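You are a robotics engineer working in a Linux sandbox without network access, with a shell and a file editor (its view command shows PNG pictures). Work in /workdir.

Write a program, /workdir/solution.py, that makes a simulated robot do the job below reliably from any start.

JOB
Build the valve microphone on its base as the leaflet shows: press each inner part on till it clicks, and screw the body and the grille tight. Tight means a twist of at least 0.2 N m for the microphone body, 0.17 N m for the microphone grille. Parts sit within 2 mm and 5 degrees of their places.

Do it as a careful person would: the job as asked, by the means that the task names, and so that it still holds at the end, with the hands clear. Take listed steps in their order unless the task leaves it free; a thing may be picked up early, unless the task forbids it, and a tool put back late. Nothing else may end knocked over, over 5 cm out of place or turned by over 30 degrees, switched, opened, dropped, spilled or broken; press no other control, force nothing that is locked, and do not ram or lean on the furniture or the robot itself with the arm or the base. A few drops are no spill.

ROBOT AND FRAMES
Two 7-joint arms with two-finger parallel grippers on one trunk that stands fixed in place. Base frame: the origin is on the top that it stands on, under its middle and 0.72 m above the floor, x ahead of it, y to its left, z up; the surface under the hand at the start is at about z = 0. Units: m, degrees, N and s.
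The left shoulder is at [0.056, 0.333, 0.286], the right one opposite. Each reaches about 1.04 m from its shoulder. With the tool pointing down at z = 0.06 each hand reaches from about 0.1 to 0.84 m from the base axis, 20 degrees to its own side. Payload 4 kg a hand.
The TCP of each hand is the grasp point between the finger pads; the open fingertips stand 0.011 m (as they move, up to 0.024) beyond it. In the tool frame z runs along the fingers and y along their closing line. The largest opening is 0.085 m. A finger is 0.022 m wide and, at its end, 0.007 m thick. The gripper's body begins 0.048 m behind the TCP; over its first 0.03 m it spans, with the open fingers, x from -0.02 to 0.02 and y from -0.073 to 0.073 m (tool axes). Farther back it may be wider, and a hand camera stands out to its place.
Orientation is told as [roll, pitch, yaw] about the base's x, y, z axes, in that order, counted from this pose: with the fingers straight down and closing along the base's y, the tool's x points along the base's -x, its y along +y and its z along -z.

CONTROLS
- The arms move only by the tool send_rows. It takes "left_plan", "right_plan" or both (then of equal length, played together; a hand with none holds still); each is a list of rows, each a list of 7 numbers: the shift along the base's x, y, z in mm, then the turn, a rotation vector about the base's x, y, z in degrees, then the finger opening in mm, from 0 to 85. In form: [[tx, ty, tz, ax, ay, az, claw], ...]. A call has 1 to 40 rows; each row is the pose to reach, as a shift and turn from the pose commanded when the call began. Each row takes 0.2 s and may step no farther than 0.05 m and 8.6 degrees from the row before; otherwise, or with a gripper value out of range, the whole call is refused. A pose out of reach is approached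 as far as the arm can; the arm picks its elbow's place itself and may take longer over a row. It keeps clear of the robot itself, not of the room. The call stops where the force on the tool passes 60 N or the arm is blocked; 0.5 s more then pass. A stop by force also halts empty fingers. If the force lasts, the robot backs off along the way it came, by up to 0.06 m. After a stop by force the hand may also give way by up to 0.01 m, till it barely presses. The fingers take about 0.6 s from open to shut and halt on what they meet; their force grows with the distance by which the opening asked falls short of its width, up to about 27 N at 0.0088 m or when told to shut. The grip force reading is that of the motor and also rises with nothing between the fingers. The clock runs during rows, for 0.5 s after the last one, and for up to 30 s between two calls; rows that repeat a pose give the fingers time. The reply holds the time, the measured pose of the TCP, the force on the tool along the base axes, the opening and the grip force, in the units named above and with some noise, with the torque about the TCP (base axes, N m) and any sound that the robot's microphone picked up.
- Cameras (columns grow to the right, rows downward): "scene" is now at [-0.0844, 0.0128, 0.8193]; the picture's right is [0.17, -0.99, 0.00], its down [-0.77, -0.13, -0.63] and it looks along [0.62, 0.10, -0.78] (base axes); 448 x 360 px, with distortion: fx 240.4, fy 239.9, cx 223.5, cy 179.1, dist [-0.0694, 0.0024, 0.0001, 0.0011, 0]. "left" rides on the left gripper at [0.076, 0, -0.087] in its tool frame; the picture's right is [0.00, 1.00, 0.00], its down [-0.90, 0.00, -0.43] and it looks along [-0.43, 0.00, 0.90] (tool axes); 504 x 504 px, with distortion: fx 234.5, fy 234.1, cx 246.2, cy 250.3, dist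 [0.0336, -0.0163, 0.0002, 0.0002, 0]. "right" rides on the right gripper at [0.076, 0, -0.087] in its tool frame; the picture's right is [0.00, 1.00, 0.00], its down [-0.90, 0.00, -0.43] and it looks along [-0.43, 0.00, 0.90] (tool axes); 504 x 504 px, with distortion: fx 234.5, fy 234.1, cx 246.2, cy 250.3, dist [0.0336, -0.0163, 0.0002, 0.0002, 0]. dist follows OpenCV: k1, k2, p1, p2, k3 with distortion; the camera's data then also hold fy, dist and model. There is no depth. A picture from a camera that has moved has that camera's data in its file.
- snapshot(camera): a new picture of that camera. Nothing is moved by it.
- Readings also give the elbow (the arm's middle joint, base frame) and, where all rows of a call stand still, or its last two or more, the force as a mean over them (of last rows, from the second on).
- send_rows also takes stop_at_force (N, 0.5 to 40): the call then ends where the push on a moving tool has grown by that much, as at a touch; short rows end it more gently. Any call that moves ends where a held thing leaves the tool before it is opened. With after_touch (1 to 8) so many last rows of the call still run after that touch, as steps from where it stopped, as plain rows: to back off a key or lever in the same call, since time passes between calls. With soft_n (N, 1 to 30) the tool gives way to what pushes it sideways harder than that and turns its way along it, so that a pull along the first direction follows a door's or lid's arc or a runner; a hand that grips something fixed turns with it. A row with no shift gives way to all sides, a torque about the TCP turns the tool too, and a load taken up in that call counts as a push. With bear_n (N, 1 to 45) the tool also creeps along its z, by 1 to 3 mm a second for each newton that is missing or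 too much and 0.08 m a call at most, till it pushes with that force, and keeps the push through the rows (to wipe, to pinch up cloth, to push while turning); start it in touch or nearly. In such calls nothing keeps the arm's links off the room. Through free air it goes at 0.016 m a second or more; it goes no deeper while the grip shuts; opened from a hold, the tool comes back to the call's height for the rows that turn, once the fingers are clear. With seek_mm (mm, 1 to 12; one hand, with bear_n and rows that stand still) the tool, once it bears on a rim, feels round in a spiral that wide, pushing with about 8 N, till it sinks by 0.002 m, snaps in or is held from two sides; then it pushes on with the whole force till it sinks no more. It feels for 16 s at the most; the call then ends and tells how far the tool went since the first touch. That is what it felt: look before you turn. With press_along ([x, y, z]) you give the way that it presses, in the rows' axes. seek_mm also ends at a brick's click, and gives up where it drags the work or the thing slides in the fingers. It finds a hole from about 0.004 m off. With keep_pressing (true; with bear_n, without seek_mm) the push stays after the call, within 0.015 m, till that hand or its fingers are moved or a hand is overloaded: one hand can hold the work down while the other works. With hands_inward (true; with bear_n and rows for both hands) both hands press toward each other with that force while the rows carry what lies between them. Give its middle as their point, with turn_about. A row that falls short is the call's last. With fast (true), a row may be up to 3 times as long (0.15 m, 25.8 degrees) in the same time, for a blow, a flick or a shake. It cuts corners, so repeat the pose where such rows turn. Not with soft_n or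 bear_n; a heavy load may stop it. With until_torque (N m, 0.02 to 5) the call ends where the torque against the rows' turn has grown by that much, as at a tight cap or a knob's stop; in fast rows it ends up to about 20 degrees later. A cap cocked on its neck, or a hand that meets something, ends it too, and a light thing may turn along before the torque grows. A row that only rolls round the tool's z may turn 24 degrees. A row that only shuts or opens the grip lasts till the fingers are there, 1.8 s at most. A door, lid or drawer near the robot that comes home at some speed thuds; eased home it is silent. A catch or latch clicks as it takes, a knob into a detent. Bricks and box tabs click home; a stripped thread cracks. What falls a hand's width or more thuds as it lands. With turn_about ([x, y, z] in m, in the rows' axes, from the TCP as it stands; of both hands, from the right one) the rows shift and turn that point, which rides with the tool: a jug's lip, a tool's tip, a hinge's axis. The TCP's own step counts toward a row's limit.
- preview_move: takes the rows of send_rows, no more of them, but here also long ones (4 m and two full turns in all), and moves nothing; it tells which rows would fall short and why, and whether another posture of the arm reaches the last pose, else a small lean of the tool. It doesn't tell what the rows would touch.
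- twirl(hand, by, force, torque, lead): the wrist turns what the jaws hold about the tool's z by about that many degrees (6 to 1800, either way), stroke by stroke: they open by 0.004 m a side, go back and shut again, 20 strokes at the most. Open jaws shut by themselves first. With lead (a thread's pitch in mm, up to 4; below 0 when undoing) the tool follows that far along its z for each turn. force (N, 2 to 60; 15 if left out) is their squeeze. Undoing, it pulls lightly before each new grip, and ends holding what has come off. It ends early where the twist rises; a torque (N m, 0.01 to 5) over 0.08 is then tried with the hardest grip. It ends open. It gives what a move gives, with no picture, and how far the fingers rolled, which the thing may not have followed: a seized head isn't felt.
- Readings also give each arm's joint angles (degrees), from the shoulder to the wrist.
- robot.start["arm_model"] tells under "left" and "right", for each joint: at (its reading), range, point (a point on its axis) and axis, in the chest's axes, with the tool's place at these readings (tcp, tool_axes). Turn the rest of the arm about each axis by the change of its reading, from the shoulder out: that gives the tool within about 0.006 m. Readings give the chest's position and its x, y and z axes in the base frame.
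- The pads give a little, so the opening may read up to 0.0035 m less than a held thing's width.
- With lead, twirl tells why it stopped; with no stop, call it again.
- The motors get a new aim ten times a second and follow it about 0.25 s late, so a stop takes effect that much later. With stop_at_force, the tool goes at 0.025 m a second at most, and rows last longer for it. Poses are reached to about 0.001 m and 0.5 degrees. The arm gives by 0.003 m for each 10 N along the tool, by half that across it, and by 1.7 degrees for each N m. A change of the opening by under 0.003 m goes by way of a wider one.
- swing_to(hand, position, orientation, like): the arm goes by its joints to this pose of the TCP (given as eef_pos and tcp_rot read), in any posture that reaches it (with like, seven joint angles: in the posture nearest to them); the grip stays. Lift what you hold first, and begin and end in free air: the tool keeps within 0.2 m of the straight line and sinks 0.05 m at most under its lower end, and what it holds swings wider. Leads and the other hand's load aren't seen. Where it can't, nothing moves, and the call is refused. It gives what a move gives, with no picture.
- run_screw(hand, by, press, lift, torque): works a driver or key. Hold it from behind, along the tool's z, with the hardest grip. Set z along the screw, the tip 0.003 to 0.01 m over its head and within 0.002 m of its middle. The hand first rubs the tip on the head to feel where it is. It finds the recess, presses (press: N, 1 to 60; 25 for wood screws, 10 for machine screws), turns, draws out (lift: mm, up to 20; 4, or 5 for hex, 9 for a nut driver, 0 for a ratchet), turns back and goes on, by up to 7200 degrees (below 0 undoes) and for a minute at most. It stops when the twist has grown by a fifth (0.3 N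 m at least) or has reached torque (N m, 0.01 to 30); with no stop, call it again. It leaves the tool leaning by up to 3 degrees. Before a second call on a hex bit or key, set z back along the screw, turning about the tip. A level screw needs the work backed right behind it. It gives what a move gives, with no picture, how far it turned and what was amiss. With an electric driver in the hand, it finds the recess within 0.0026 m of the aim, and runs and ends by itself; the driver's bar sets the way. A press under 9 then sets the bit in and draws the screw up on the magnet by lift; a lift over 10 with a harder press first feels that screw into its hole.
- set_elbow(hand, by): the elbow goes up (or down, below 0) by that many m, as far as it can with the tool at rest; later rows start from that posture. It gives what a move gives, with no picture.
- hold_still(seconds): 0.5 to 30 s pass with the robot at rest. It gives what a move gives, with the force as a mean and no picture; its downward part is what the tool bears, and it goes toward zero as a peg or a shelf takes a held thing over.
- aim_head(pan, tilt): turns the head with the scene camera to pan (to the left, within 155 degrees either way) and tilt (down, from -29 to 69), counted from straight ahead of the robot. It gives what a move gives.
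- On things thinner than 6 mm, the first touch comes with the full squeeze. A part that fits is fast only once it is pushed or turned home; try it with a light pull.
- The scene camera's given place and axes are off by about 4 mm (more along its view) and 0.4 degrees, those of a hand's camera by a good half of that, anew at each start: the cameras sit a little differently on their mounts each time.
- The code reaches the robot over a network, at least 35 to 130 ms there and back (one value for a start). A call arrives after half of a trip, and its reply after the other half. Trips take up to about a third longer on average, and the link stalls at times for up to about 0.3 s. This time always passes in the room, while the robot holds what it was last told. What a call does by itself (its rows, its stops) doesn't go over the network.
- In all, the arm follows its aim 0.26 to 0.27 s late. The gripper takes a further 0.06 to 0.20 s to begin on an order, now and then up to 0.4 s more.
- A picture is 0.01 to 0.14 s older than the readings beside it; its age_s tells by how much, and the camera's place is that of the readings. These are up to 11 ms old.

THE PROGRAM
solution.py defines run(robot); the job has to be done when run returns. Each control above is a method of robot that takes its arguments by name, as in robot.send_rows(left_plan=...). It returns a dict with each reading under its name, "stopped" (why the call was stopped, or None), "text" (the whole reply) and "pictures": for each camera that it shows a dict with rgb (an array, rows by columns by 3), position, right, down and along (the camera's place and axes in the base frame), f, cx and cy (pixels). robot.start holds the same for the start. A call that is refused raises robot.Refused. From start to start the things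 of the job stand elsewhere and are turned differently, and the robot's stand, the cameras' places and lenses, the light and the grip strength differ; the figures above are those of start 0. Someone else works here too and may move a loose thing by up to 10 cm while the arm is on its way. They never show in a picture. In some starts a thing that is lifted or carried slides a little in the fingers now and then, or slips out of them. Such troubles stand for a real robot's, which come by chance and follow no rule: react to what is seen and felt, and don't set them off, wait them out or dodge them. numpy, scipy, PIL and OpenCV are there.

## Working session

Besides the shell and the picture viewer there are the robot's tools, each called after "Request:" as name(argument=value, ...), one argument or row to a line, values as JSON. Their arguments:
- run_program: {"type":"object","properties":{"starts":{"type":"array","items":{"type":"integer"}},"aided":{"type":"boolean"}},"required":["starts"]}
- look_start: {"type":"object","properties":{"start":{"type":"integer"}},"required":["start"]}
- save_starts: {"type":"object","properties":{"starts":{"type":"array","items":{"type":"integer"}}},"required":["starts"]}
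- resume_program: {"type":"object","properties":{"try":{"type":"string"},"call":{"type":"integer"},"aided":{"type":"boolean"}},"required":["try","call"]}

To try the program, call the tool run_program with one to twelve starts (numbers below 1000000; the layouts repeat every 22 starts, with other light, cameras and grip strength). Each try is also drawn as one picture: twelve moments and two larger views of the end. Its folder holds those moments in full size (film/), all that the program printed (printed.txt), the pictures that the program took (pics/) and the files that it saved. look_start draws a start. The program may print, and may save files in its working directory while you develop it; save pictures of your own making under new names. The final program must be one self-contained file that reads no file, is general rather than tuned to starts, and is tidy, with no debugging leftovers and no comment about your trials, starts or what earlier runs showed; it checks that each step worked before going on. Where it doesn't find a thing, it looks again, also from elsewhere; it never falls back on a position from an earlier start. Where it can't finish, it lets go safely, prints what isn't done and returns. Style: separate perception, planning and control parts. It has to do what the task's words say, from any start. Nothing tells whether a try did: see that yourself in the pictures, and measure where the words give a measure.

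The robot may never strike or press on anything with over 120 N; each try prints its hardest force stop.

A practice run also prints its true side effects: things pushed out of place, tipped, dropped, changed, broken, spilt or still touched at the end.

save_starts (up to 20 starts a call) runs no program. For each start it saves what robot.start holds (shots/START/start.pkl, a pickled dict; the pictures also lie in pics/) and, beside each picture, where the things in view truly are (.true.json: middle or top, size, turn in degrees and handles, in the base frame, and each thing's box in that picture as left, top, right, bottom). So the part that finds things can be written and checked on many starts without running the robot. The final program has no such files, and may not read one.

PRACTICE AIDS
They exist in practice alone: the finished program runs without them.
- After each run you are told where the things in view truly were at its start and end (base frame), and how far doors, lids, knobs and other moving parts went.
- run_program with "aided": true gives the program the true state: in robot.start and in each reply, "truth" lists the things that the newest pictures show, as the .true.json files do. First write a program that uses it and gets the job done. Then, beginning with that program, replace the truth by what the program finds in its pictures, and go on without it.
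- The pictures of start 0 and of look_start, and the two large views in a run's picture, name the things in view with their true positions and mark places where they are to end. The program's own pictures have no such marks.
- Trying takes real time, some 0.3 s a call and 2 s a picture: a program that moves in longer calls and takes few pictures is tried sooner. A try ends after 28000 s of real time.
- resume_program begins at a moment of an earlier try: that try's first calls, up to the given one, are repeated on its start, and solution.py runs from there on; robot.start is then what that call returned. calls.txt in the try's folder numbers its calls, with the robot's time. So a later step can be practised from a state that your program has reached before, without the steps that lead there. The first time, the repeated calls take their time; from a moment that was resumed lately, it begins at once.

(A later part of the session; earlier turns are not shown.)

```bash
cd /workdir && ls -la . src exp tools && cat src/00_head.py src/10_models.py src/30_kin.py
```

```text
.:
total 136
drwxr-xr-x 10 agent agent  4096 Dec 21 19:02 .
drwxr-xr-x 22 root  root   4096 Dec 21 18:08 ..
drwxr-xr-x  2 agent agent  4096 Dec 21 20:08 exp
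drwxr-xr-x  2 agent agent  4096 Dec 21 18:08 pics
drwxr-xr-x 40 agent agent  4096 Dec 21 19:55 runs
drwxr-xr-x 42 agent agent  4096 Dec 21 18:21 shots
-rw-r--r--  1 agent agent 97457 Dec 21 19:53 solution.py
drwxr-xr-x  2 agent agent  4096 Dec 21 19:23 src
drwxr-xr-x  3 agent agent  4096 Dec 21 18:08 start0
drwxr-xr-x  2 agent agent  4096 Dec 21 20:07 tools
drwxr-xr-x  2 agent agent  4096 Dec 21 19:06 view

exp:
total 164
drwxr-xr-x  2 agent agent  4096 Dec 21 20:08 .
drwxr-xr-x 10 agent agent  4096 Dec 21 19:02 ..
-rw-r--r--  1 agent agent  1110 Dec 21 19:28 dbg18.py
-rw-r--r--  1 agent agent   744 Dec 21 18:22 e1.py
-rw-r--r--  1 agent agent  1330 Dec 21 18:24 e2.py
-rw-r--r--  1 agent agent  1864 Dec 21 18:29 e3.py
-rw-r--r--  1 agent agent  1400 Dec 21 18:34 e4.py
-rw-r--r--  1 agent agent  1670 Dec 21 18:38 e5.py
-rw-r--r--  1 agent agent  2958 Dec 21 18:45 e6.py
-rw-r--r--  1 agent agent  1578 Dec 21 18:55 e7.py
-rw-r--r--  1 agent agent  1481 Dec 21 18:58 e8.py
-rw-r--r--  1 agent agent   813 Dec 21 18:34 kin.py
-rw-r--r--  1 agent agent  1282 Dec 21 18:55 kin2.py
-rw-r--r--  1 agent agent 44627 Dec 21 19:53 layouts.pkl
-rw-r--r--  1 agent agent 44076 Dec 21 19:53 layouts.py
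-rw-r--r--  1 agent agent  2672 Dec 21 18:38 lib0.py
-rw-r--r--  1 agent agent  2276 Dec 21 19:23 logproxy.py
-rw-r--r--  1 agent agent  2534 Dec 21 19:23 plantest.py
-rw-r--r--  1 agent agent  1974 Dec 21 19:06 s1.py
-rw-r--r--  1 agent agent   879 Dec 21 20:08 tabcol.py
-rw-r--r--  1 agent agent  3672 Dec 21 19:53 truthjob.py

src:
total 64
drwxr-xr-x  2 agent agent  4096 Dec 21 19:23 .
drwxr-xr-x 10 agent agent  4096 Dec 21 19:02 ..
-rw-r--r--  1 agent agent  3040 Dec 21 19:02 00_head.py
-rw-r--r--  1 agent agent  3190 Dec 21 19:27 10_models.py
-rw-r--r--  1 agent agent  2563 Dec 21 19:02 30_kin.py
-rw-r--r--  1 agent agent 22403 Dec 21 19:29 35_plan.py
-rw-r--r--  1 agent agent  7316 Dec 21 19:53 40_control.py
-rw-r--r--  1 agent agent  8921 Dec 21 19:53 50_job.py

tools:
total 28
drwxr-xr-x  2 agent agent 4096 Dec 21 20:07 .
drwxr-xr-x 10 agent agent 4096 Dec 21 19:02 ..
-rw-r--r--  1 agent agent  171 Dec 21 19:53 build_truth.sh
-rw-r--r--  1 agent agent  777 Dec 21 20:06 data.py
-rw-r--r--  1 agent agent 1139 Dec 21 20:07 gallery.py
-rw-r--r--  1 agent agent  732 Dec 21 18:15 mont.py
-rw-r--r--  1 agent agent 1341 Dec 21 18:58 ov.py
"""Builds the valve microphone on its base.

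The file has four parts:
  1. geometry and the models of the parts,
  2. perception: pictures -> where the parts, the base and the leaflet are,
  3. planning: kinematics, clearance, paths, views and grasps,
  4. control: moving, gripping, pressing, screwing, and the job itself.
Lengths are in metres and angles in degrees unless a name says otherwise.
"""
import heapq
import itertools
from dataclasses import dataclass, field, replace

import cv2
import numpy as np
from scipy import ndimage
from scipy.spatial.transform import Rotation

# =====================================================================================
# Geometry
# =====================================================================================

UP = np.array([0.0, 0.0, 1.0])
TOOL_DOWN = np.diag([-1.0, 1.0, -1.0])      # the tool's axes at roll, pitch, yaw = 0


def unit(v):
    v = np.asarray(v, float)
    return v / np.maximum(np.linalg.norm(v, axis=-1, keepdims=True), 1e-12)


def length(v):
    return np.linalg.norm(v, axis=-1)


def angle_between(a, b):
    return np.degrees(np.arccos(np.clip(np.sum(unit(a) * unit(b), axis=-1), -1, 1)))


def wrap(angle):
    return (angle + 180.0) % 360.0 - 180.0


def heading(angle):
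    """Level unit vector(s) at this angle from the base's x."""
    a = np.radians(angle)
    return np.stack([np.cos(a), np.sin(a), np.zeros_like(a)], axis=-1)


def turn(axis, angle):
    """Rotation matrix (or a stack of them) about an axis."""
    return Rotation.from_rotvec(unit(axis) * np.radians(angle)[..., None]).as_matrix()


def turn_z(angle):
    return turn(UP, angle)


def turn_y(angle):
    return turn([0.0, 1.0, 0.0], angle)


def rotation_vector(R):
    return Rotation.from_matrix(R).as_rotvec(degrees=True)


def frame_along(axis, hint=(0.31, 0.95, 0.0)):
    """A rotation matrix with this z axis and its y axis as near to the hint as can be."""
    z = unit(axis)
    x = np.cross(hint, z)
    x = unit(x if length(x) > 1e-3 else np.cross(UP, z))
    return np.stack([x, np.cross(z, x), z], axis=-1)


@dataclass
class Pose:
    """A frame: its origin p and its axes, the columns of R."""
    p: np.ndarray
    R: np.ndarray

    @property
    def axis(self):
        return self.R[..., 2]

    @property
    def tilt(self):
        return float(angle_between(self.axis, UP))

    def __matmul__(self, other):
        return Pose(self.p + (self.R @ other.p[..., None])[..., 0], self.R @ other.R)

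    def __getitem__(self, index):
        return Pose(self.p[index], self.R[index])

    def inverse(self):
        back = np.swapaxes(self.R, -1, -2)
        return Pose(-(back @ self.p[..., None])[..., 0], back)

    def to_world(self, points):
        return points @ np.swapaxes(self.R, -1, -2) + self.p[..., None, :]

    def to_local(self, points):
        return (points - self.p) @ self.R

    def shifted(self, by):
        return Pose(self.p + by, self.R)

    def backed(self, distance):
        return Pose(self.p - distance * self.axis, self.R)
# =====================================================================================
# The parts, as the leaflet shows them
# =====================================================================================


@dataclass(frozen=True)
class Section:
    """A stretch of a part's axis by which it can be held."""
    width: float
    low: float
    high: float
    floor: float = -1.0     # the pads have to stay above this, where the part is wider below
    yaws: tuple = tuple(range(0, 360, 15))


@dataclass(frozen=True)
class Part:
    """A part. Its frame has its origin in the middle of its bottom and z along its axis."""
    name: str
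    radius: float
    height: float
    entry: float = 0.0      # its bottom's height where it meets the rim of its seat
    seat: float = 0.0       # its bottom's height when it is home
    grip_tip: float = 0.0   # the fingertips' height above its bottom while it is mounted
    sections: tuple = ()    # the first one is held while it is mounted
    torque: float = 0.0     # the twist to screw it on with; none if it is pressed on
    round: bool = True

    @property
    def top(self):
        return self.seat + self.height

    @property
    def grip_width(self):
        return self.sections[0].width

    def middle(self, pose):
        return pose.p + pose.axis * self.height / 2


BASE = Part("microphone base", 0.075, 0.035)
BASE_PLATE = 0.014
TRANSFORMER = Part("output transformer", 0.015, 0.033, 0.035, 0.025, 0.0135,
                   (Section(0.030, 0.0, 0.026),))
CIRCUIT = Part("round circuit board", 0.0205, 0.020, 0.058, 0.051, 0.0125,
               (Section(0.023, 0.010, 0.020, 0.0115), Section(0.041, 0.008, 0.010)))
VALVE = Part("microphone valve", 0.0105, 0.053, 0.071, 0.065, 0.028, (Section(0.021, 0.009, 0.047),))
DAMPER = Part("valve damper", 0.0145, 0.015, 0.118, 0.106, 0.004, (Section(0.029, 0.0, 0.015),))
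BODY = Part("microphone body", 0.026, 0.113, 0.035, 0.025, 0.068, (Section(0.052, 0.0, 0.103),), 0.30)
MOUNT = Part("capsule mount", 0.0205, 0.021, 0.138, 0.132, 0.0135,
             (Section(0.019, 0.012, 0.021, 0.013), Section(0.041, 0.007, 0.011)))
CAPSULE = Part("microphone capsule", 0.017, 0.048, 0.153, 0.145, 0.022,
               (Section(0.012, 0.018, 0.044, yaws=(0, 180)), Section(0.034, 0.029, 0.033, yaws=(90, 270))),
               round=False)
GRILLE = Part("microphone grille", 0.026, 0.074, 0.138, 0.129, 0.039, (Section(0.052, 0.0, 0.060),), 0.26)
ORDER = (TRANSFORMER, CIRCUIT, VALVE, DAMPER, BODY, MOUNT, CAPSULE, GRILLE)

THREAD_PITCH = 0.0015
BOARD_TOP = 0.009

# The leaflet's frame: origin in the middle of the card's lower edge, x the way it faces.
LEAFLET_WIDTH, LEAFLET_HEIGHT, LEAFLET_LEAN, LEAFLET_DEPTH = 0.42, 0.265, 0.135, 0.193


@dataclass
class World:
    """What is known of the table."""
    leaflet: Pose = None
    places: dict = field(default_factory=dict)      # the base and the loose parts -> Pose
    mounted: list = field(default_factory=list)

    @property
    def loose(self):
        return [part for part in ORDER if part not in self.mounted]

    @property
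    def stack_top(self):
        return max(part.top for part in [BASE] + self.mounted)




# =====================================================================================
# Planning: kinematics
# =====================================================================================

SIDES = ("left", "right")
MIRROR = {"left": 1.0, "right": -1.0}
SHOULDER = {side: np.array([0.06, 0.33 * MIRROR[side], 0.2858]) for side in SIDES}
UPPER_ARM, FOREARM, WRIST_TO_TCP = 0.4208, 0.3143, 0.3095
JOINT_LOW = np.array([-160.0, -115.0, -160.0, 9.0, -160.0, -111.0, -160.0])
JOINT_HIGH = np.array([160.0, 115.0, 160.0, 140.0, 160.0, 111.0, 160.0])
FLANGE = np.diag([-1.0, -1.0, 1.0])
PARK = np.array([-75.0, 8.0, 0.0, 82.0, 0.0, 85.0, 0.0])


def forward(side, q):
    """Elbow, wrist and tool pose for joint angles q (..., 7)."""
    m = MIRROR[side]
    q = np.moveaxis(np.asarray(q, float), -1, 0)
    upper = turn_z(-m * q[0]) @ turn_y(q[1]) @ turn_z(m * q[2])
    lower = upper @ turn_y(q[3])
    R = lower @ turn_z(m * q[4]) @ turn_y(q[5]) @ turn_z(m * q[6]) @ FLANGE
    elbow = SHOULDER[side] + UPPER_ARM * upper[..., 2]
    wrist = elbow + FOREARM * lower[..., 2]
    return elbow, wrist, Pose(wrist + WRIST_TO_TCP * R[..., 2], R)


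def inverse(side, tool):
    """Joint angles, elbow at its highest, for tool pose(s), and whether they are in range."""
    m = MIRROR[side]
    w = tool.p - WRIST_TO_TCP * tool.axis - SHOULDER[side]
    d = length(w)
    bend = (d ** 2 - UPPER_ARM ** 2 - FOREARM ** 2) / (2 * UPPER_ARM * FOREARM)
    lift = (d ** 2 + UPPER_ARM ** 2 - FOREARM ** 2) / (2 * UPPER_ARM * d)
    azimuth = np.degrees(np.arctan2(w[..., 1], w[..., 0]))
    q4 = np.degrees(np.arccos(np.clip(bend, -1, 1)))
    q2 = angle_between(w, UP) - np.degrees(np.arccos(np.clip(lift, -1, 1)))
    M = np.swapaxes(turn_z(azimuth) @ turn_y(q2 + q4), -1, -2) @ tool.R @ FLANGE
    q5 = np.degrees(np.arctan2(M[..., 1, 2], M[..., 0, 2]))
    q6 = np.degrees(np.arccos(np.clip(M[..., 2, 2], -1, 1)))
    q7 = np.degrees(np.arctan2(M[..., 2, 1], -M[..., 2, 0]))
    flip = np.abs(q5) > 100
    q = np.stack([-m * azimuth, q2, np.zeros_like(q2), q4, m * wrap(q5 + 180 * flip),
                  np.where(flip, -q6, q6), m * wrap(q7 + 180 * flip)], axis=-1)
    return q, np.all((q > JOINT_LOW) & (q < JOINT_HIGH), axis=-1)


def leaning_tool(side, point, lean):
    """The tool at a point, leaning away from the shoulder, its camera on the far side."""
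    out = np.asarray(point) - SHOULDER[side]
    azimuth = np.degrees(np.arctan2(out[..., 1], out[..., 0]))
    return Pose(np.asarray(point, float), turn_z(azimuth + 180) @ turn_y(lean) @ TOOL_DOWN)
```

```bash
cd /workdir && cat src/35_plan.py
```

```text
# =====================================================================================
# Planning: clearance
# =====================================================================================

WIDE_OPEN = 0.085
CAMERA_AT = np.array([0.076, 0.0, -0.087])
CAMERA_AXES = turn_y(-25.5) @ turn_z(90.0)      # right, down, along in the tool's frame
TRUNK = (((0.0, 0.0, 0.0), (0.0, 0.0, 0.09), 0.053), ((0.065, 0.0, 0.075), (-0.14, 0.0, 0.075), 0.042),
         ((0.0, 0.0, 0.08), (-0.09, 0.0, 0.8), 0.036), ((-0.1, 0.0, 0.74), (-0.1, 0.0, 0.92), 0.09))


def finger_reach(opening):
    """How far the fingertips stand beyond the TCP."""
    return float(np.interp(opening, [0.0, 0.03, 0.052, 0.07, 0.085],
                           [0.0241, 0.0237, 0.0205, 0.016, 0.0109]))


def hand_balls(opening, shuts_to=None):
    """Balls (x, y, z, radius) in the tool's frame that cover the hand."""
    tip, y = finger_reach(opening if shuts_to is None else shuts_to), opening / 2
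    finger = [(x, y + out, tip, 0.0) for x in (-0.011, 0.011) for out in (0.0, 0.007)]
    finger += [(x, y + 0.004, tip - back, 0.004) for x in (-0.007, 0.0, 0.007)
               for back in (0.004, 0.012)]
    finger += [(x, y + 0.007, tip - 0.024, 0.007) for x in (-0.005, 0.005)]
    finger += [(0.0, y + 0.013, tip - 0.038, 0.013), (0.0, y + 0.017, tip - 0.056, 0.017),
               (0.0, min(y + 0.02, 0.054), -0.066, 0.021), (0.0, 0.018, -0.07, 0.022)]
    rest = [(0.0, 0.0, -0.10, 0.041), (0.0, 0.0, -0.14, 0.045), (0.0, 0.0, -0.19, 0.05),
            (0.0, 0.0, -0.25, 0.052), (0.076, 0.0, -0.095, 0.024), (0.05, 0.0, -0.115, 0.02)]
    return np.concatenate([finger, np.array(finger) * [1, -1, 1, 1], rest])


def load_balls(part, hold):
    """Balls that cover a part held with the tool at the pose hold in the part's frame."""
    heights = np.linspace(0.0, part.height, 2 + int(part.height / 0.025))
    ring = part.radius * heading(np.arange(0.0, 360.0, 45.0))
    points = (ring[None] + heights[:, None, None] * UP).reshape(-1, 3)
    return np.c_[hold.to_local(points), np.zeros(len(points))]


class Obstacles:
    """All that one arm has to keep clear of: cylinders, and the leaflet as a prism."""

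    def __init__(self, world, side, without=()):
        other = SIDES[1 - SIDES.index(side)]
        elbow, wrist, tool = forward(other, PARK)
        rods = list(TRUNK) + [(SHOULDER[s] * [1, 1, 0], SHOULDER[s] + 0.05 * UP, 0.052) for s in SIDES]
        rods += [(SHOULDER[other], elbow, 0.07), (elbow, wrist, 0.07), (wrist, tool.p, 0.10)]
        for part, pose in world.places.items():
            if part in without:
                continue
            if part is BASE:
                rods.append((pose.p, pose.p + BASE_PLATE * UP, BASE.radius))
                rods.append((pose.p, pose.p + world.stack_top * UP, BODY.radius))
            else:
                rods.append((pose.p, pose.p + part.height * pose.axis, part.radius))
        self.start, end, self.radius = (np.array(column, float) for column in zip(*rods))
        self.axis, self.length = unit(end - self.start), length(end - self.start)
        self.leaflet = world.leaflet

    def distance(self, points):
        flat = points.reshape(-1, 3)
        along = flat @ self.axis.T - np.sum(self.start * self.axis, axis=1)
        square = (np.sum(flat ** 2, axis=1)[:, None] - 2 * flat @ self.start.T
                  + np.sum(self.start ** 2, axis=1))
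        beside = np.sqrt(np.maximum(square - along ** 2, 0.0)) - self.radius
        beyond = np.maximum(-along, along - self.length)
        gaps = np.where((beside > 0) & (beyond > 0), np.hypot(beside, beyond),
                        np.maximum(beside, beyond)).min(axis=1)
        if self.leaflet is not None:
            x, y, z = self.leaflet.to_local(flat).T
            front = unit([LEAFLET_HEIGHT, LEAFLET_LEAN])
            back = unit([-LEAFLET_HEIGHT, LEAFLET_DEPTH - LEAFLET_LEAN])
            faces = [front[0] * x + front[1] * z, back[0] * (x + LEAFLET_DEPTH) + back[1] * z,
                     np.abs(y) - LEAFLET_WIDTH / 2, z - LEAFLET_HEIGHT]
            gaps = np.minimum(gaps, np.max(faces, axis=0) - 0.005)
        return gaps.reshape(points.shape[:-1])

    def clearance(self, side, q, balls):
        """For postures q (n, 7): the least gap to any obstacle, and the lowest point's height."""
        elbow, wrist, tool = forward(side, q)
        upper = [SHOULDER[side] + share * (elbow - SHOULDER[side]) for share in (0.45, 0.65, 0.85)]
        lower = [elbow + share * (wrist - elbow) for share in (0.0, 0.25, 0.5, 0.75, 1.0)]
        points = np.concatenate([tool.to_world(balls[:, :3]), np.stack(upper + lower, axis=1)], axis=1)
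        radii = np.r_[balls[:, 3], 0.055, 0.055, 0.06, 0.065, 0.06, 0.055, 0.052, 0.052]
        return (self.distance(points) - radii).min(axis=1), (points[..., 2] - radii).min(axis=1)

    def in_sight(self, eye, point, width):
        line = np.linspace(eye, point + 0.03 * unit(eye - point), 25)
        return bool(np.all(self.distance(line) > width * np.linspace(0.0, 1.0, 25)))


# =====================================================================================
# Planning: paths, views and grasps
# =====================================================================================

JOINT_EFFORT = np.array([0.30, 0.28, 0.0, 0.20, 0.14, 0.16, 0.14]) / 5      # seconds a degree
TRAVEL_MARGIN = 0.025
APPROACH = 0.08         # the straight last stretch to a grasp
LIFT = 0.03             # the straight first stretch with a load, and the last one before setting it down
HOVER = 0.016           # a held part's height over the stack while the hand looks at the base


def effort(q0, q1):
    return length((q1 - q0) * JOINT_EFFORT)


def comfortable(side, tool):
    """Joint angles for tool pose(s), and whether they keep well away from the joints' limits."""
    q, ok = inverse(side, tool)
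    return q, ok & (np.abs(q[..., 4]) < 80) & (np.abs(q[..., 6]) < 140) & (q[..., 3] > 14)


def grid(*ranges):
    """All combinations of the values, one flat array for each range."""
    return [g.ravel().astype(float) for g in np.meshgrid(*ranges, indexing="ij")]


def azimuth_from(side, point):
    out = np.asarray(point) - SHOULDER[side]
    return np.degrees(np.arctan2(out[..., 1], out[..., 0]))


def cheapest_chain(nodes, way_is_free):
    """A chain of postures from nodes[0] to nodes[1], by A* that checks a way only when it needs it."""
    to_goal, parents = effort(nodes, nodes[1]), {}
    queue, checks = [(0.0, 0.0, 0, 0)], 0
    while queue and checks < 2500:
        _, cost, node, parent = heapq.heappop(queue)
        if node in parents:
            continue
        checks += 1
        if node and not way_is_free(nodes[parent], nodes[node]):
            continue
        parents[node] = parent
        if node == 1:
            chain = [1]
            while chain[-1]:
                chain.append(parents[chain[-1]])
            return list(nodes[chain[::-1]])
        for i, total in enumerate(cost + 0.4 + effort(nodes[node], nodes)):
            if i not in parents:
                heapq.heappush(queue, (total + 1.5 * to_goal[i], total, i, node))
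    return None


@dataclass
class Grasp:
    side: str
    hold: Pose              # the tool in the part's frame
    width: float
    opening: float
    cost: float
    spot: Pose = None       # where to stand the part, if it can't be mounted from this grasp


class Planner:
    def __init__(self, world, postures, seen_free):
        """postures() gives both arms' joint angles; seen_free(points) where pictures showed room."""
        self.world, self.postures, self.seen_free = world, postures, seen_free

    def travel_height(self, held=None):
        """The height above which nothing loose can be in the way, wherever it stands."""
        return max([0.05] + [part.height for part in self.world.loose if part is not held]) + 0.022

    def start_cost(self, side, q):
        """The effort to bring an arm to postures q, with that of parking the other one."""
        now = self.postures()
        other = SIDES[1 - SIDES.index(side)]
        return effort(now[side], q) + effort(now[other], PARK)

    # ---- paths

    def path(self, side, start, goal, balls, held=None):
        """Postures from start to goal with free, straight ways between them; None if there are none."""
        obstacles = Obstacles(self.world, side, without=(held,))
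        ends = np.array([start, goal])
        end_tools = forward(side, ends)[2]
        end_gaps, end_lows = obstacles.clearance(side, ends, balls)
        height = self.travel_height(held)

        def free(q, margin):
            gap, low = obstacles.clearance(side, q, balls)
            away = forward(side, q)[2].p[:, None] - end_tools.p
            need_gap = np.min(end_gaps - 0.004 + 0.2 * length(away), axis=1)
            need_low = np.min(end_lows - 0.004 + 0.7 * length(away[..., :2]), axis=1)
            return (gap >= np.minimum(need_gap, margin)) & (low >= np.minimum(need_low, height))

        def way_is_free(a, b, margin):
            return free(np.linspace(a, b, 6 + int(effort(a, b) * 12)), margin).all()

        if way_is_free(start, goal, TRAVEL_MARGIN):
            return [start, goal]
        vias = self._vias(side, ends, end_tools)
        for margin in (TRAVEL_MARGIN, TRAVEL_MARGIN / 2):
            nodes = np.concatenate([ends, vias[free(vias, margin)]])
            chain = cheapest_chain(nodes, lambda a, b: way_is_free(a, b, margin))
            if chain is not None:
                return chain
        return None

    @staticmethod
    def _vias(side, ends, end_tools):
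        """Postures to pass through: all over the table, and over, behind and around both ends."""
        azimuth, radius, z = grid(range(-120, 121, 15), (0.3, 0.44, 0.58, 0.72), (0.2, 0.29, 0.38, 0.46))
        points = SHOULDER[side] * [1, 1, 0] + radius[:, None] * heading(azimuth) + z[:, None] * UP
        spread, ok = inverse(side, leaning_tool(side, points, np.interp(radius, (0.5, 0.72), (0, 30))))
        spread[:, 6] = ends[:, 6].mean()
        vias = [spread[ok]]
        up, back = grid((0.0, 0.04, 0.08, 0.14, 0.22), (0.0, 0.05, 0.12))
        scatter = np.random.default_rng(0).normal(0.0, [20, 8, 0, 8, 12, 20, 55], (70, 7))
        for tool in (end_tools[0], end_tools[1]):
            near = tool.p + up[:, None] * UP - back[:, None] * tool.axis
            q, ok = inverse(side, Pose(near, np.repeat(tool.R[None], len(near), axis=0)))
            vias.append(q[ok][1:])
            if ok.any():
                around = q[ok][np.arange(len(scatter)) % ok.sum()] + scatter
                vias.append(around[comfortable(side, forward(side, around)[2])[1]])
        return np.concatenate(vias)

    # ---- views

    def views(self, point, size, sides=SIDES, target=None, seen_from=(), slant=42.0):
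        """(side, posture) from which a hand camera sees a point, the best ones first.

        The line of sight is to have this slant, and to differ from the directions seen_from.
        """
        lean, roll, right, down, distance = grid(
            (-25, 0, 20, 40, 60), (-130, -85, -40, 0, 40, 85, 130), (-0.55, 0.0, 0.55),
            (-0.55, -0.1), (0.21, 0.25, 0.30, 0.38))
        rays = unit(np.stack([right, down, np.ones_like(down)], axis=-1)) @ CAMERA_AXES.T
        choices = []
        for side in sides:
            R = leaning_tool(side, point, lean).R @ turn_z(roll)
            sight = -(R @ rays[..., None])[..., 0]
            eye = point + distance[:, None] * sight
            q, ok = comfortable(side, Pose(eye - R @ CAMERA_AT, R))
            cost = (0.25 * self.start_cost(side, q) + 14 * distance + 0.4 * np.hypot(right, down)
                    + np.abs(angle_between(sight, UP) - slant) / 12 + np.abs(q[:, 4]) / 60)
            for direction in seen_from:
                cost += np.maximum(50 - angle_between(sight, direction), 0) / 6
            obstacles = Obstacles(self.world, side, without=(target,))
            choices += [(cost[i], side, q[i], eye[i], obstacles) for i in np.flatnonzero(ok)]
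        for _, side, q, eye, obstacles in sorted(choices, key=lambda choice: choice[0]):
            gap, low = Obstacles(self.world, side).clearance(side, q[None], hand_balls(WIDE_OPEN))
            if gap[0] > 0.03 and low[0] > self.travel_height() and obstacles.in_sight(eye, point, size):
                yield side, q

    # ---- grasps

    def mounting_turn(self, side, part, hold):
        """The part's upright pose on the base that suits this arm and hold best; None if none does."""
        base = self.world.places[BASE].p
        obstacles = Obstacles(self.world, side, without=(BASE, part))
        balls = hand_balls(min(part.grip_width + 0.016, WIDE_OPEN))
        heights = np.linspace(part.seat, self.world.stack_top + HOVER + 0.02, 3)
        sweep = np.arange(-60.0, 61.0, 20.0) if part.torque else np.zeros(1)
        best, best_cost = None, np.inf
        for yaw in np.arange(0.0, 360.0, 15.0):
            z, extra = grid(heights, sweep)
            q, ok = inverse(side, Pose(base + z[:, None] * UP, turn_z(yaw + extra)) @ hold)
            if ok.all() and q[:, 3].min() > 14:
                gap = obstacles.clearance(side, q, balls)[0].min()
                cost = np.abs(q[:, 6]).max() / 90 + 100 * max(0.035 - gap, 0.0)
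                if gap > -0.004 and cost < best_cost:
                    best, best_cost = Pose(base + part.seat * UP, turn_z(yaw)), cost
        return best

    def grasp(self, part, avoid=()):
        """The best grasp of a loose part: one to mount it from, else one to stand it up elsewhere."""
        pose = self.world.places[part]
        builders = [side for side in SIDES
                    if self.mounting_turn(side, part, self._holds_from_above(part)[0][0]) is not None]
        if pose.tilt < 4:
            for grasp in self._grasps(part, builders, *self._holds_from_above(part), avoid):
                if grasp.cost < 12:
                    return grasp
                break
        above, aside = self._holds_from_above(part), self._holds_from_aside(part, pose)
        holds = Pose(np.concatenate([above[0].p, aside[0].p]), np.concatenate([above[0].R, aside[0].R]))
        spots, hopeless = self.free_spots(part, builders), set()
        for grasp in self._grasps(part, SIDES, holds, np.r_[above[1], aside[1]],
                                  np.r_[above[2], aside[2]], avoid):
            kind = (grasp.side, round(grasp.hold.p[2], 3), round(grasp.hold.R[2, 0], 2),
                    round(grasp.hold.R[2, 2], 2))
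            if kind not in hopeless:
                grasp.spot = self.standing_place(part, grasp, spots)
                if grasp.spot is not None:
                    return grasp
                hopeless.add(kind)
        return None

    @staticmethod
    def _holds_from_above(part):
        """Holds along the part's axis, their widths and their costs."""
        yaws = np.array(part.sections[0].yaws, float)
        tcp = (part.grip_tip + finger_reach(part.grip_width)) * UP
        holds = Pose(np.tile(tcp, (len(yaws), 1)), turn_z(yaws) @ TOOL_DOWN)
        return holds, np.full(len(yaws), part.grip_width), np.zeros(len(yaws))

    @staticmethod
    def _holds_from_aside(part, pose):
        """Holds with the fingers at any slant to the part's axis, their widths and their costs.

        Each one puts a point of the pads (across, depth) on the axis at some height.
        """
        up = pose.R[2]
        level = np.degrees(np.arctan2(up[1], up[0])) if part.round else 0.0
        found = []
        for section in part.sections:
            span = section.high - section.low
            heights = section.low + span * np.array([0.35, 0.5, 0.65, 0.85] if span > 0.005 else [0.5])
            slant, height, across, depth = grid((0, 15, -15, 30, -30, 45, -45, 60, -60, 70, -70, 90, -90),
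                                                heights, (-0.006, 0.0, 0.006), (0.0045, 0.008, 0.013, 0.02))
            R, reach = turn_y(slant) @ TOOL_DOWN, finger_reach(section.width)
            holds = Pose(height[:, None] * UP - (reach - depth)[:, None] * R[..., 2] - across[:, None] * R[..., 0], R)
            line = np.linspace(section.low, section.high, 40)
            x, _, z = np.moveaxis(holds.inverse().to_world(line[:, None] * UP), -1, 0)
            on_pad = (np.abs(x) < 0.0095) & (z < reach - 0.0015) & (z > reach - 0.035)
            contact = span * on_pad.mean(axis=1)
            middle = (on_pad @ line) / np.maximum(on_pad.sum(axis=1), 1)
            corners = np.array([[-0.011, 0.0, reach], [0.011, 0.0, reach]])
            lowest = holds.to_world(corners)[..., 2].min(axis=1)
            cost = (1.0 + (slant / 45) ** 2 + 2.5 * np.maximum(1 - contact / 0.018, 0) + 40 * np.abs(across)
                    + 30 * np.abs(middle - part.height / 2) + 300 * np.maximum(0.004 - lowest, 0))
            good = np.flatnonzero((contact >= min(0.004, 0.9 * span)) & (lowest >= max(section.floor, 0.002)))
            yaw, index = grid(level + np.array(section.yaws), good)
            index = index.astype(int)
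            holds = Pose(np.zeros(3), turn_z(yaw)) @ holds[index]
            clear = (pose @ holds).to_world(corners)[..., 2].min(axis=1)
            cost = cost[index] + 12 * np.abs(holds.R[..., 1] @ up) + 300 * np.maximum(0.004 - clear, 0)
            keep = clear > 0.002
            found.append((holds.p[keep], holds.R[keep], np.full(keep.sum(), section.width), cost[keep]))
        p, R, widths, costs = (np.concatenate(column) for column in zip(*found))
        return Pose(p, R), widths, costs

    def _grasps(self, part, sides, holds, widths, costs, avoid):
        """Those of the holds that an arm can take, the best ones first."""
        tools = self.world.places[part] @ holds
        queue, postures = [], {}
        for side in sides:
            stations = [tools, tools.backed(0.03), tools.backed(APPROACH), tools.shifted(LIFT * UP)]
            q, ok = zip(*(comfortable(side, station) for station in stations))
            postures[side] = np.stack(q, axis=1)
            cost = (costs + 0.15 * self.start_cost(side, q[2]) + (q[0][:, 6] / 110) ** 2
                    + (q[0][:, 4] / 55) ** 2 + (angle_between(tools.axis, -UP) / 45) ** 2
                    + np.maximum(35 - q[0][:, 3], 0) / 15)
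            for old_side, old_R in avoid:
                if old_side == side:
                    cost += 4 * (length(rotation_vector(tools.R @ old_R.T)) < 25)
            queue += [(cost[i], False, side, i, 0.0) for i in np.flatnonzero(np.all(ok, axis=0))]
        heapq.heapify(queue)
        while queue:
            cost, checked, side, i, opening = heapq.heappop(queue)
            if checked:
                yield Grasp(side, holds[i], widths[i], opening, cost)
                continue
            for room, extra in ((0.024, 0.0), (0.012, 1.0)):
                opening = min(widths[i] + room, WIDE_OPEN)
                penalty = self._tightness(part, side, postures[side][i], tools[i], opening, widths[i])
                if penalty is not None:
                    heapq.heappush(queue, (cost + extra + penalty, True, side, i, opening))

    def _tightness(self, part, side, postures, tool, opening, width):
        """A cost for how narrowly the hand fits into a grasp; None if it does not fit."""
        balls = hand_balls(opening, width)
        gap, low = Obstacles(self.world, side, without=(part,)).clearance(side, postures, balls)
        points = tool.to_world(balls[:, :3])
        pads = balls[:, 3] < 0.01
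        if gap.min() < 0.002 or low.min() < 0.0015 or not self._palm_is_clear(part, points[~pads], balls[~pads, 3]):
            return None
        tips = tool.to_world(np.concatenate([hand_balls(w, width)[pads, :3] for w in (opening, width + 0.008)]))
        unseen = 1.0 - np.mean(self.seen_free(tips - 0.001 * UP))
        return 150 * max(0.02 - gap.min(), 0.0) + 8 * unseen

    def _palm_is_clear(self, part, points, radii):
        x, y, z = self.world.places[part].to_local(points).T
        beside, beyond = np.hypot(x, y) - part.radius, np.maximum(-z, z - part.height)
        return np.all(np.hypot(np.maximum(beside, 0), np.maximum(beyond, 0)) > radii - 0.002)

    def free_spots(self, part, builders):
        """Bare places on the table from which a part can be taken from above, the nearest first."""
        x, y = grid(np.arange(0.0, 0.8, 0.03), np.arange(-0.66, 0.67, 0.03))
        spots = np.stack([x, y, np.zeros_like(x)], axis=-1)
        reach = np.array([length((spots - SHOULDER[side])[:, :2]) for side in builders]).reshape(-1, len(x))
        spots = spots[np.any((reach > 0.33) & (reach < 0.66), axis=0)]
        obstacles = Obstacles(self.world, SIDES[0], without=(part,))
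        gap = np.min([obstacles.distance(spots + z * UP) for z in (0.01, 0.1, 0.2)], axis=0)
        around = np.concatenate([r * heading(np.arange(0.0, 360.0, 30.0)) for r in (0.01, 0.03, 0.05)])
        bare = self.seen_free(spots[:, None] + around + 0.002 * UP).mean(axis=1)
        cost = (length(spots - self.world.places[part].p) + 0.5 * length(spots - self.world.places[BASE].p)
                + 5 * np.maximum(0.11 - gap, 0.0) + 3 * (1 - bare))
        good = (gap > 0.05) & (bare > 0.9)
        return spots[good][np.argsort(cost[good])]

    def standing_place(self, part, grasp, spots):
        """An upright pose on one of the spots in which this grasp can set the part down."""
        obstacles = Obstacles(self.world, grasp.side, without=(part,))
        balls = hand_balls(grasp.opening, grasp.width)
        yaws = np.arange(0.0, 360.0, 15.0)
        for spot in spots[:150:2]:
            stands = Pose(np.tile(spot, (len(yaws), 1)), turn_z(yaws))
            tools = stands @ grasp.hold
            stations = [tools, tools.backed(0.03), tools.backed(APPROACH), tools.shifted(LIFT * UP)]
            q, ok = (np.stack(a, axis=1) for a in zip(*(comfortable(grasp.side, s) for s in stations)))
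            strain = (q[:, 0, 6] / 110) ** 2 + (q[:, 0, 4] / 40) ** 2
            for i in sorted(np.flatnonzero(ok.all(axis=1) & (strain < 1.8)), key=strain.__getitem__)[:5]:
                gap, low = obstacles.clearance(grasp.side, q[i], balls)
                if low.min() < 0.0015:
                    return None
                if gap.min() > TRAVEL_MARGIN:
                    return stands[i]
        return None
```

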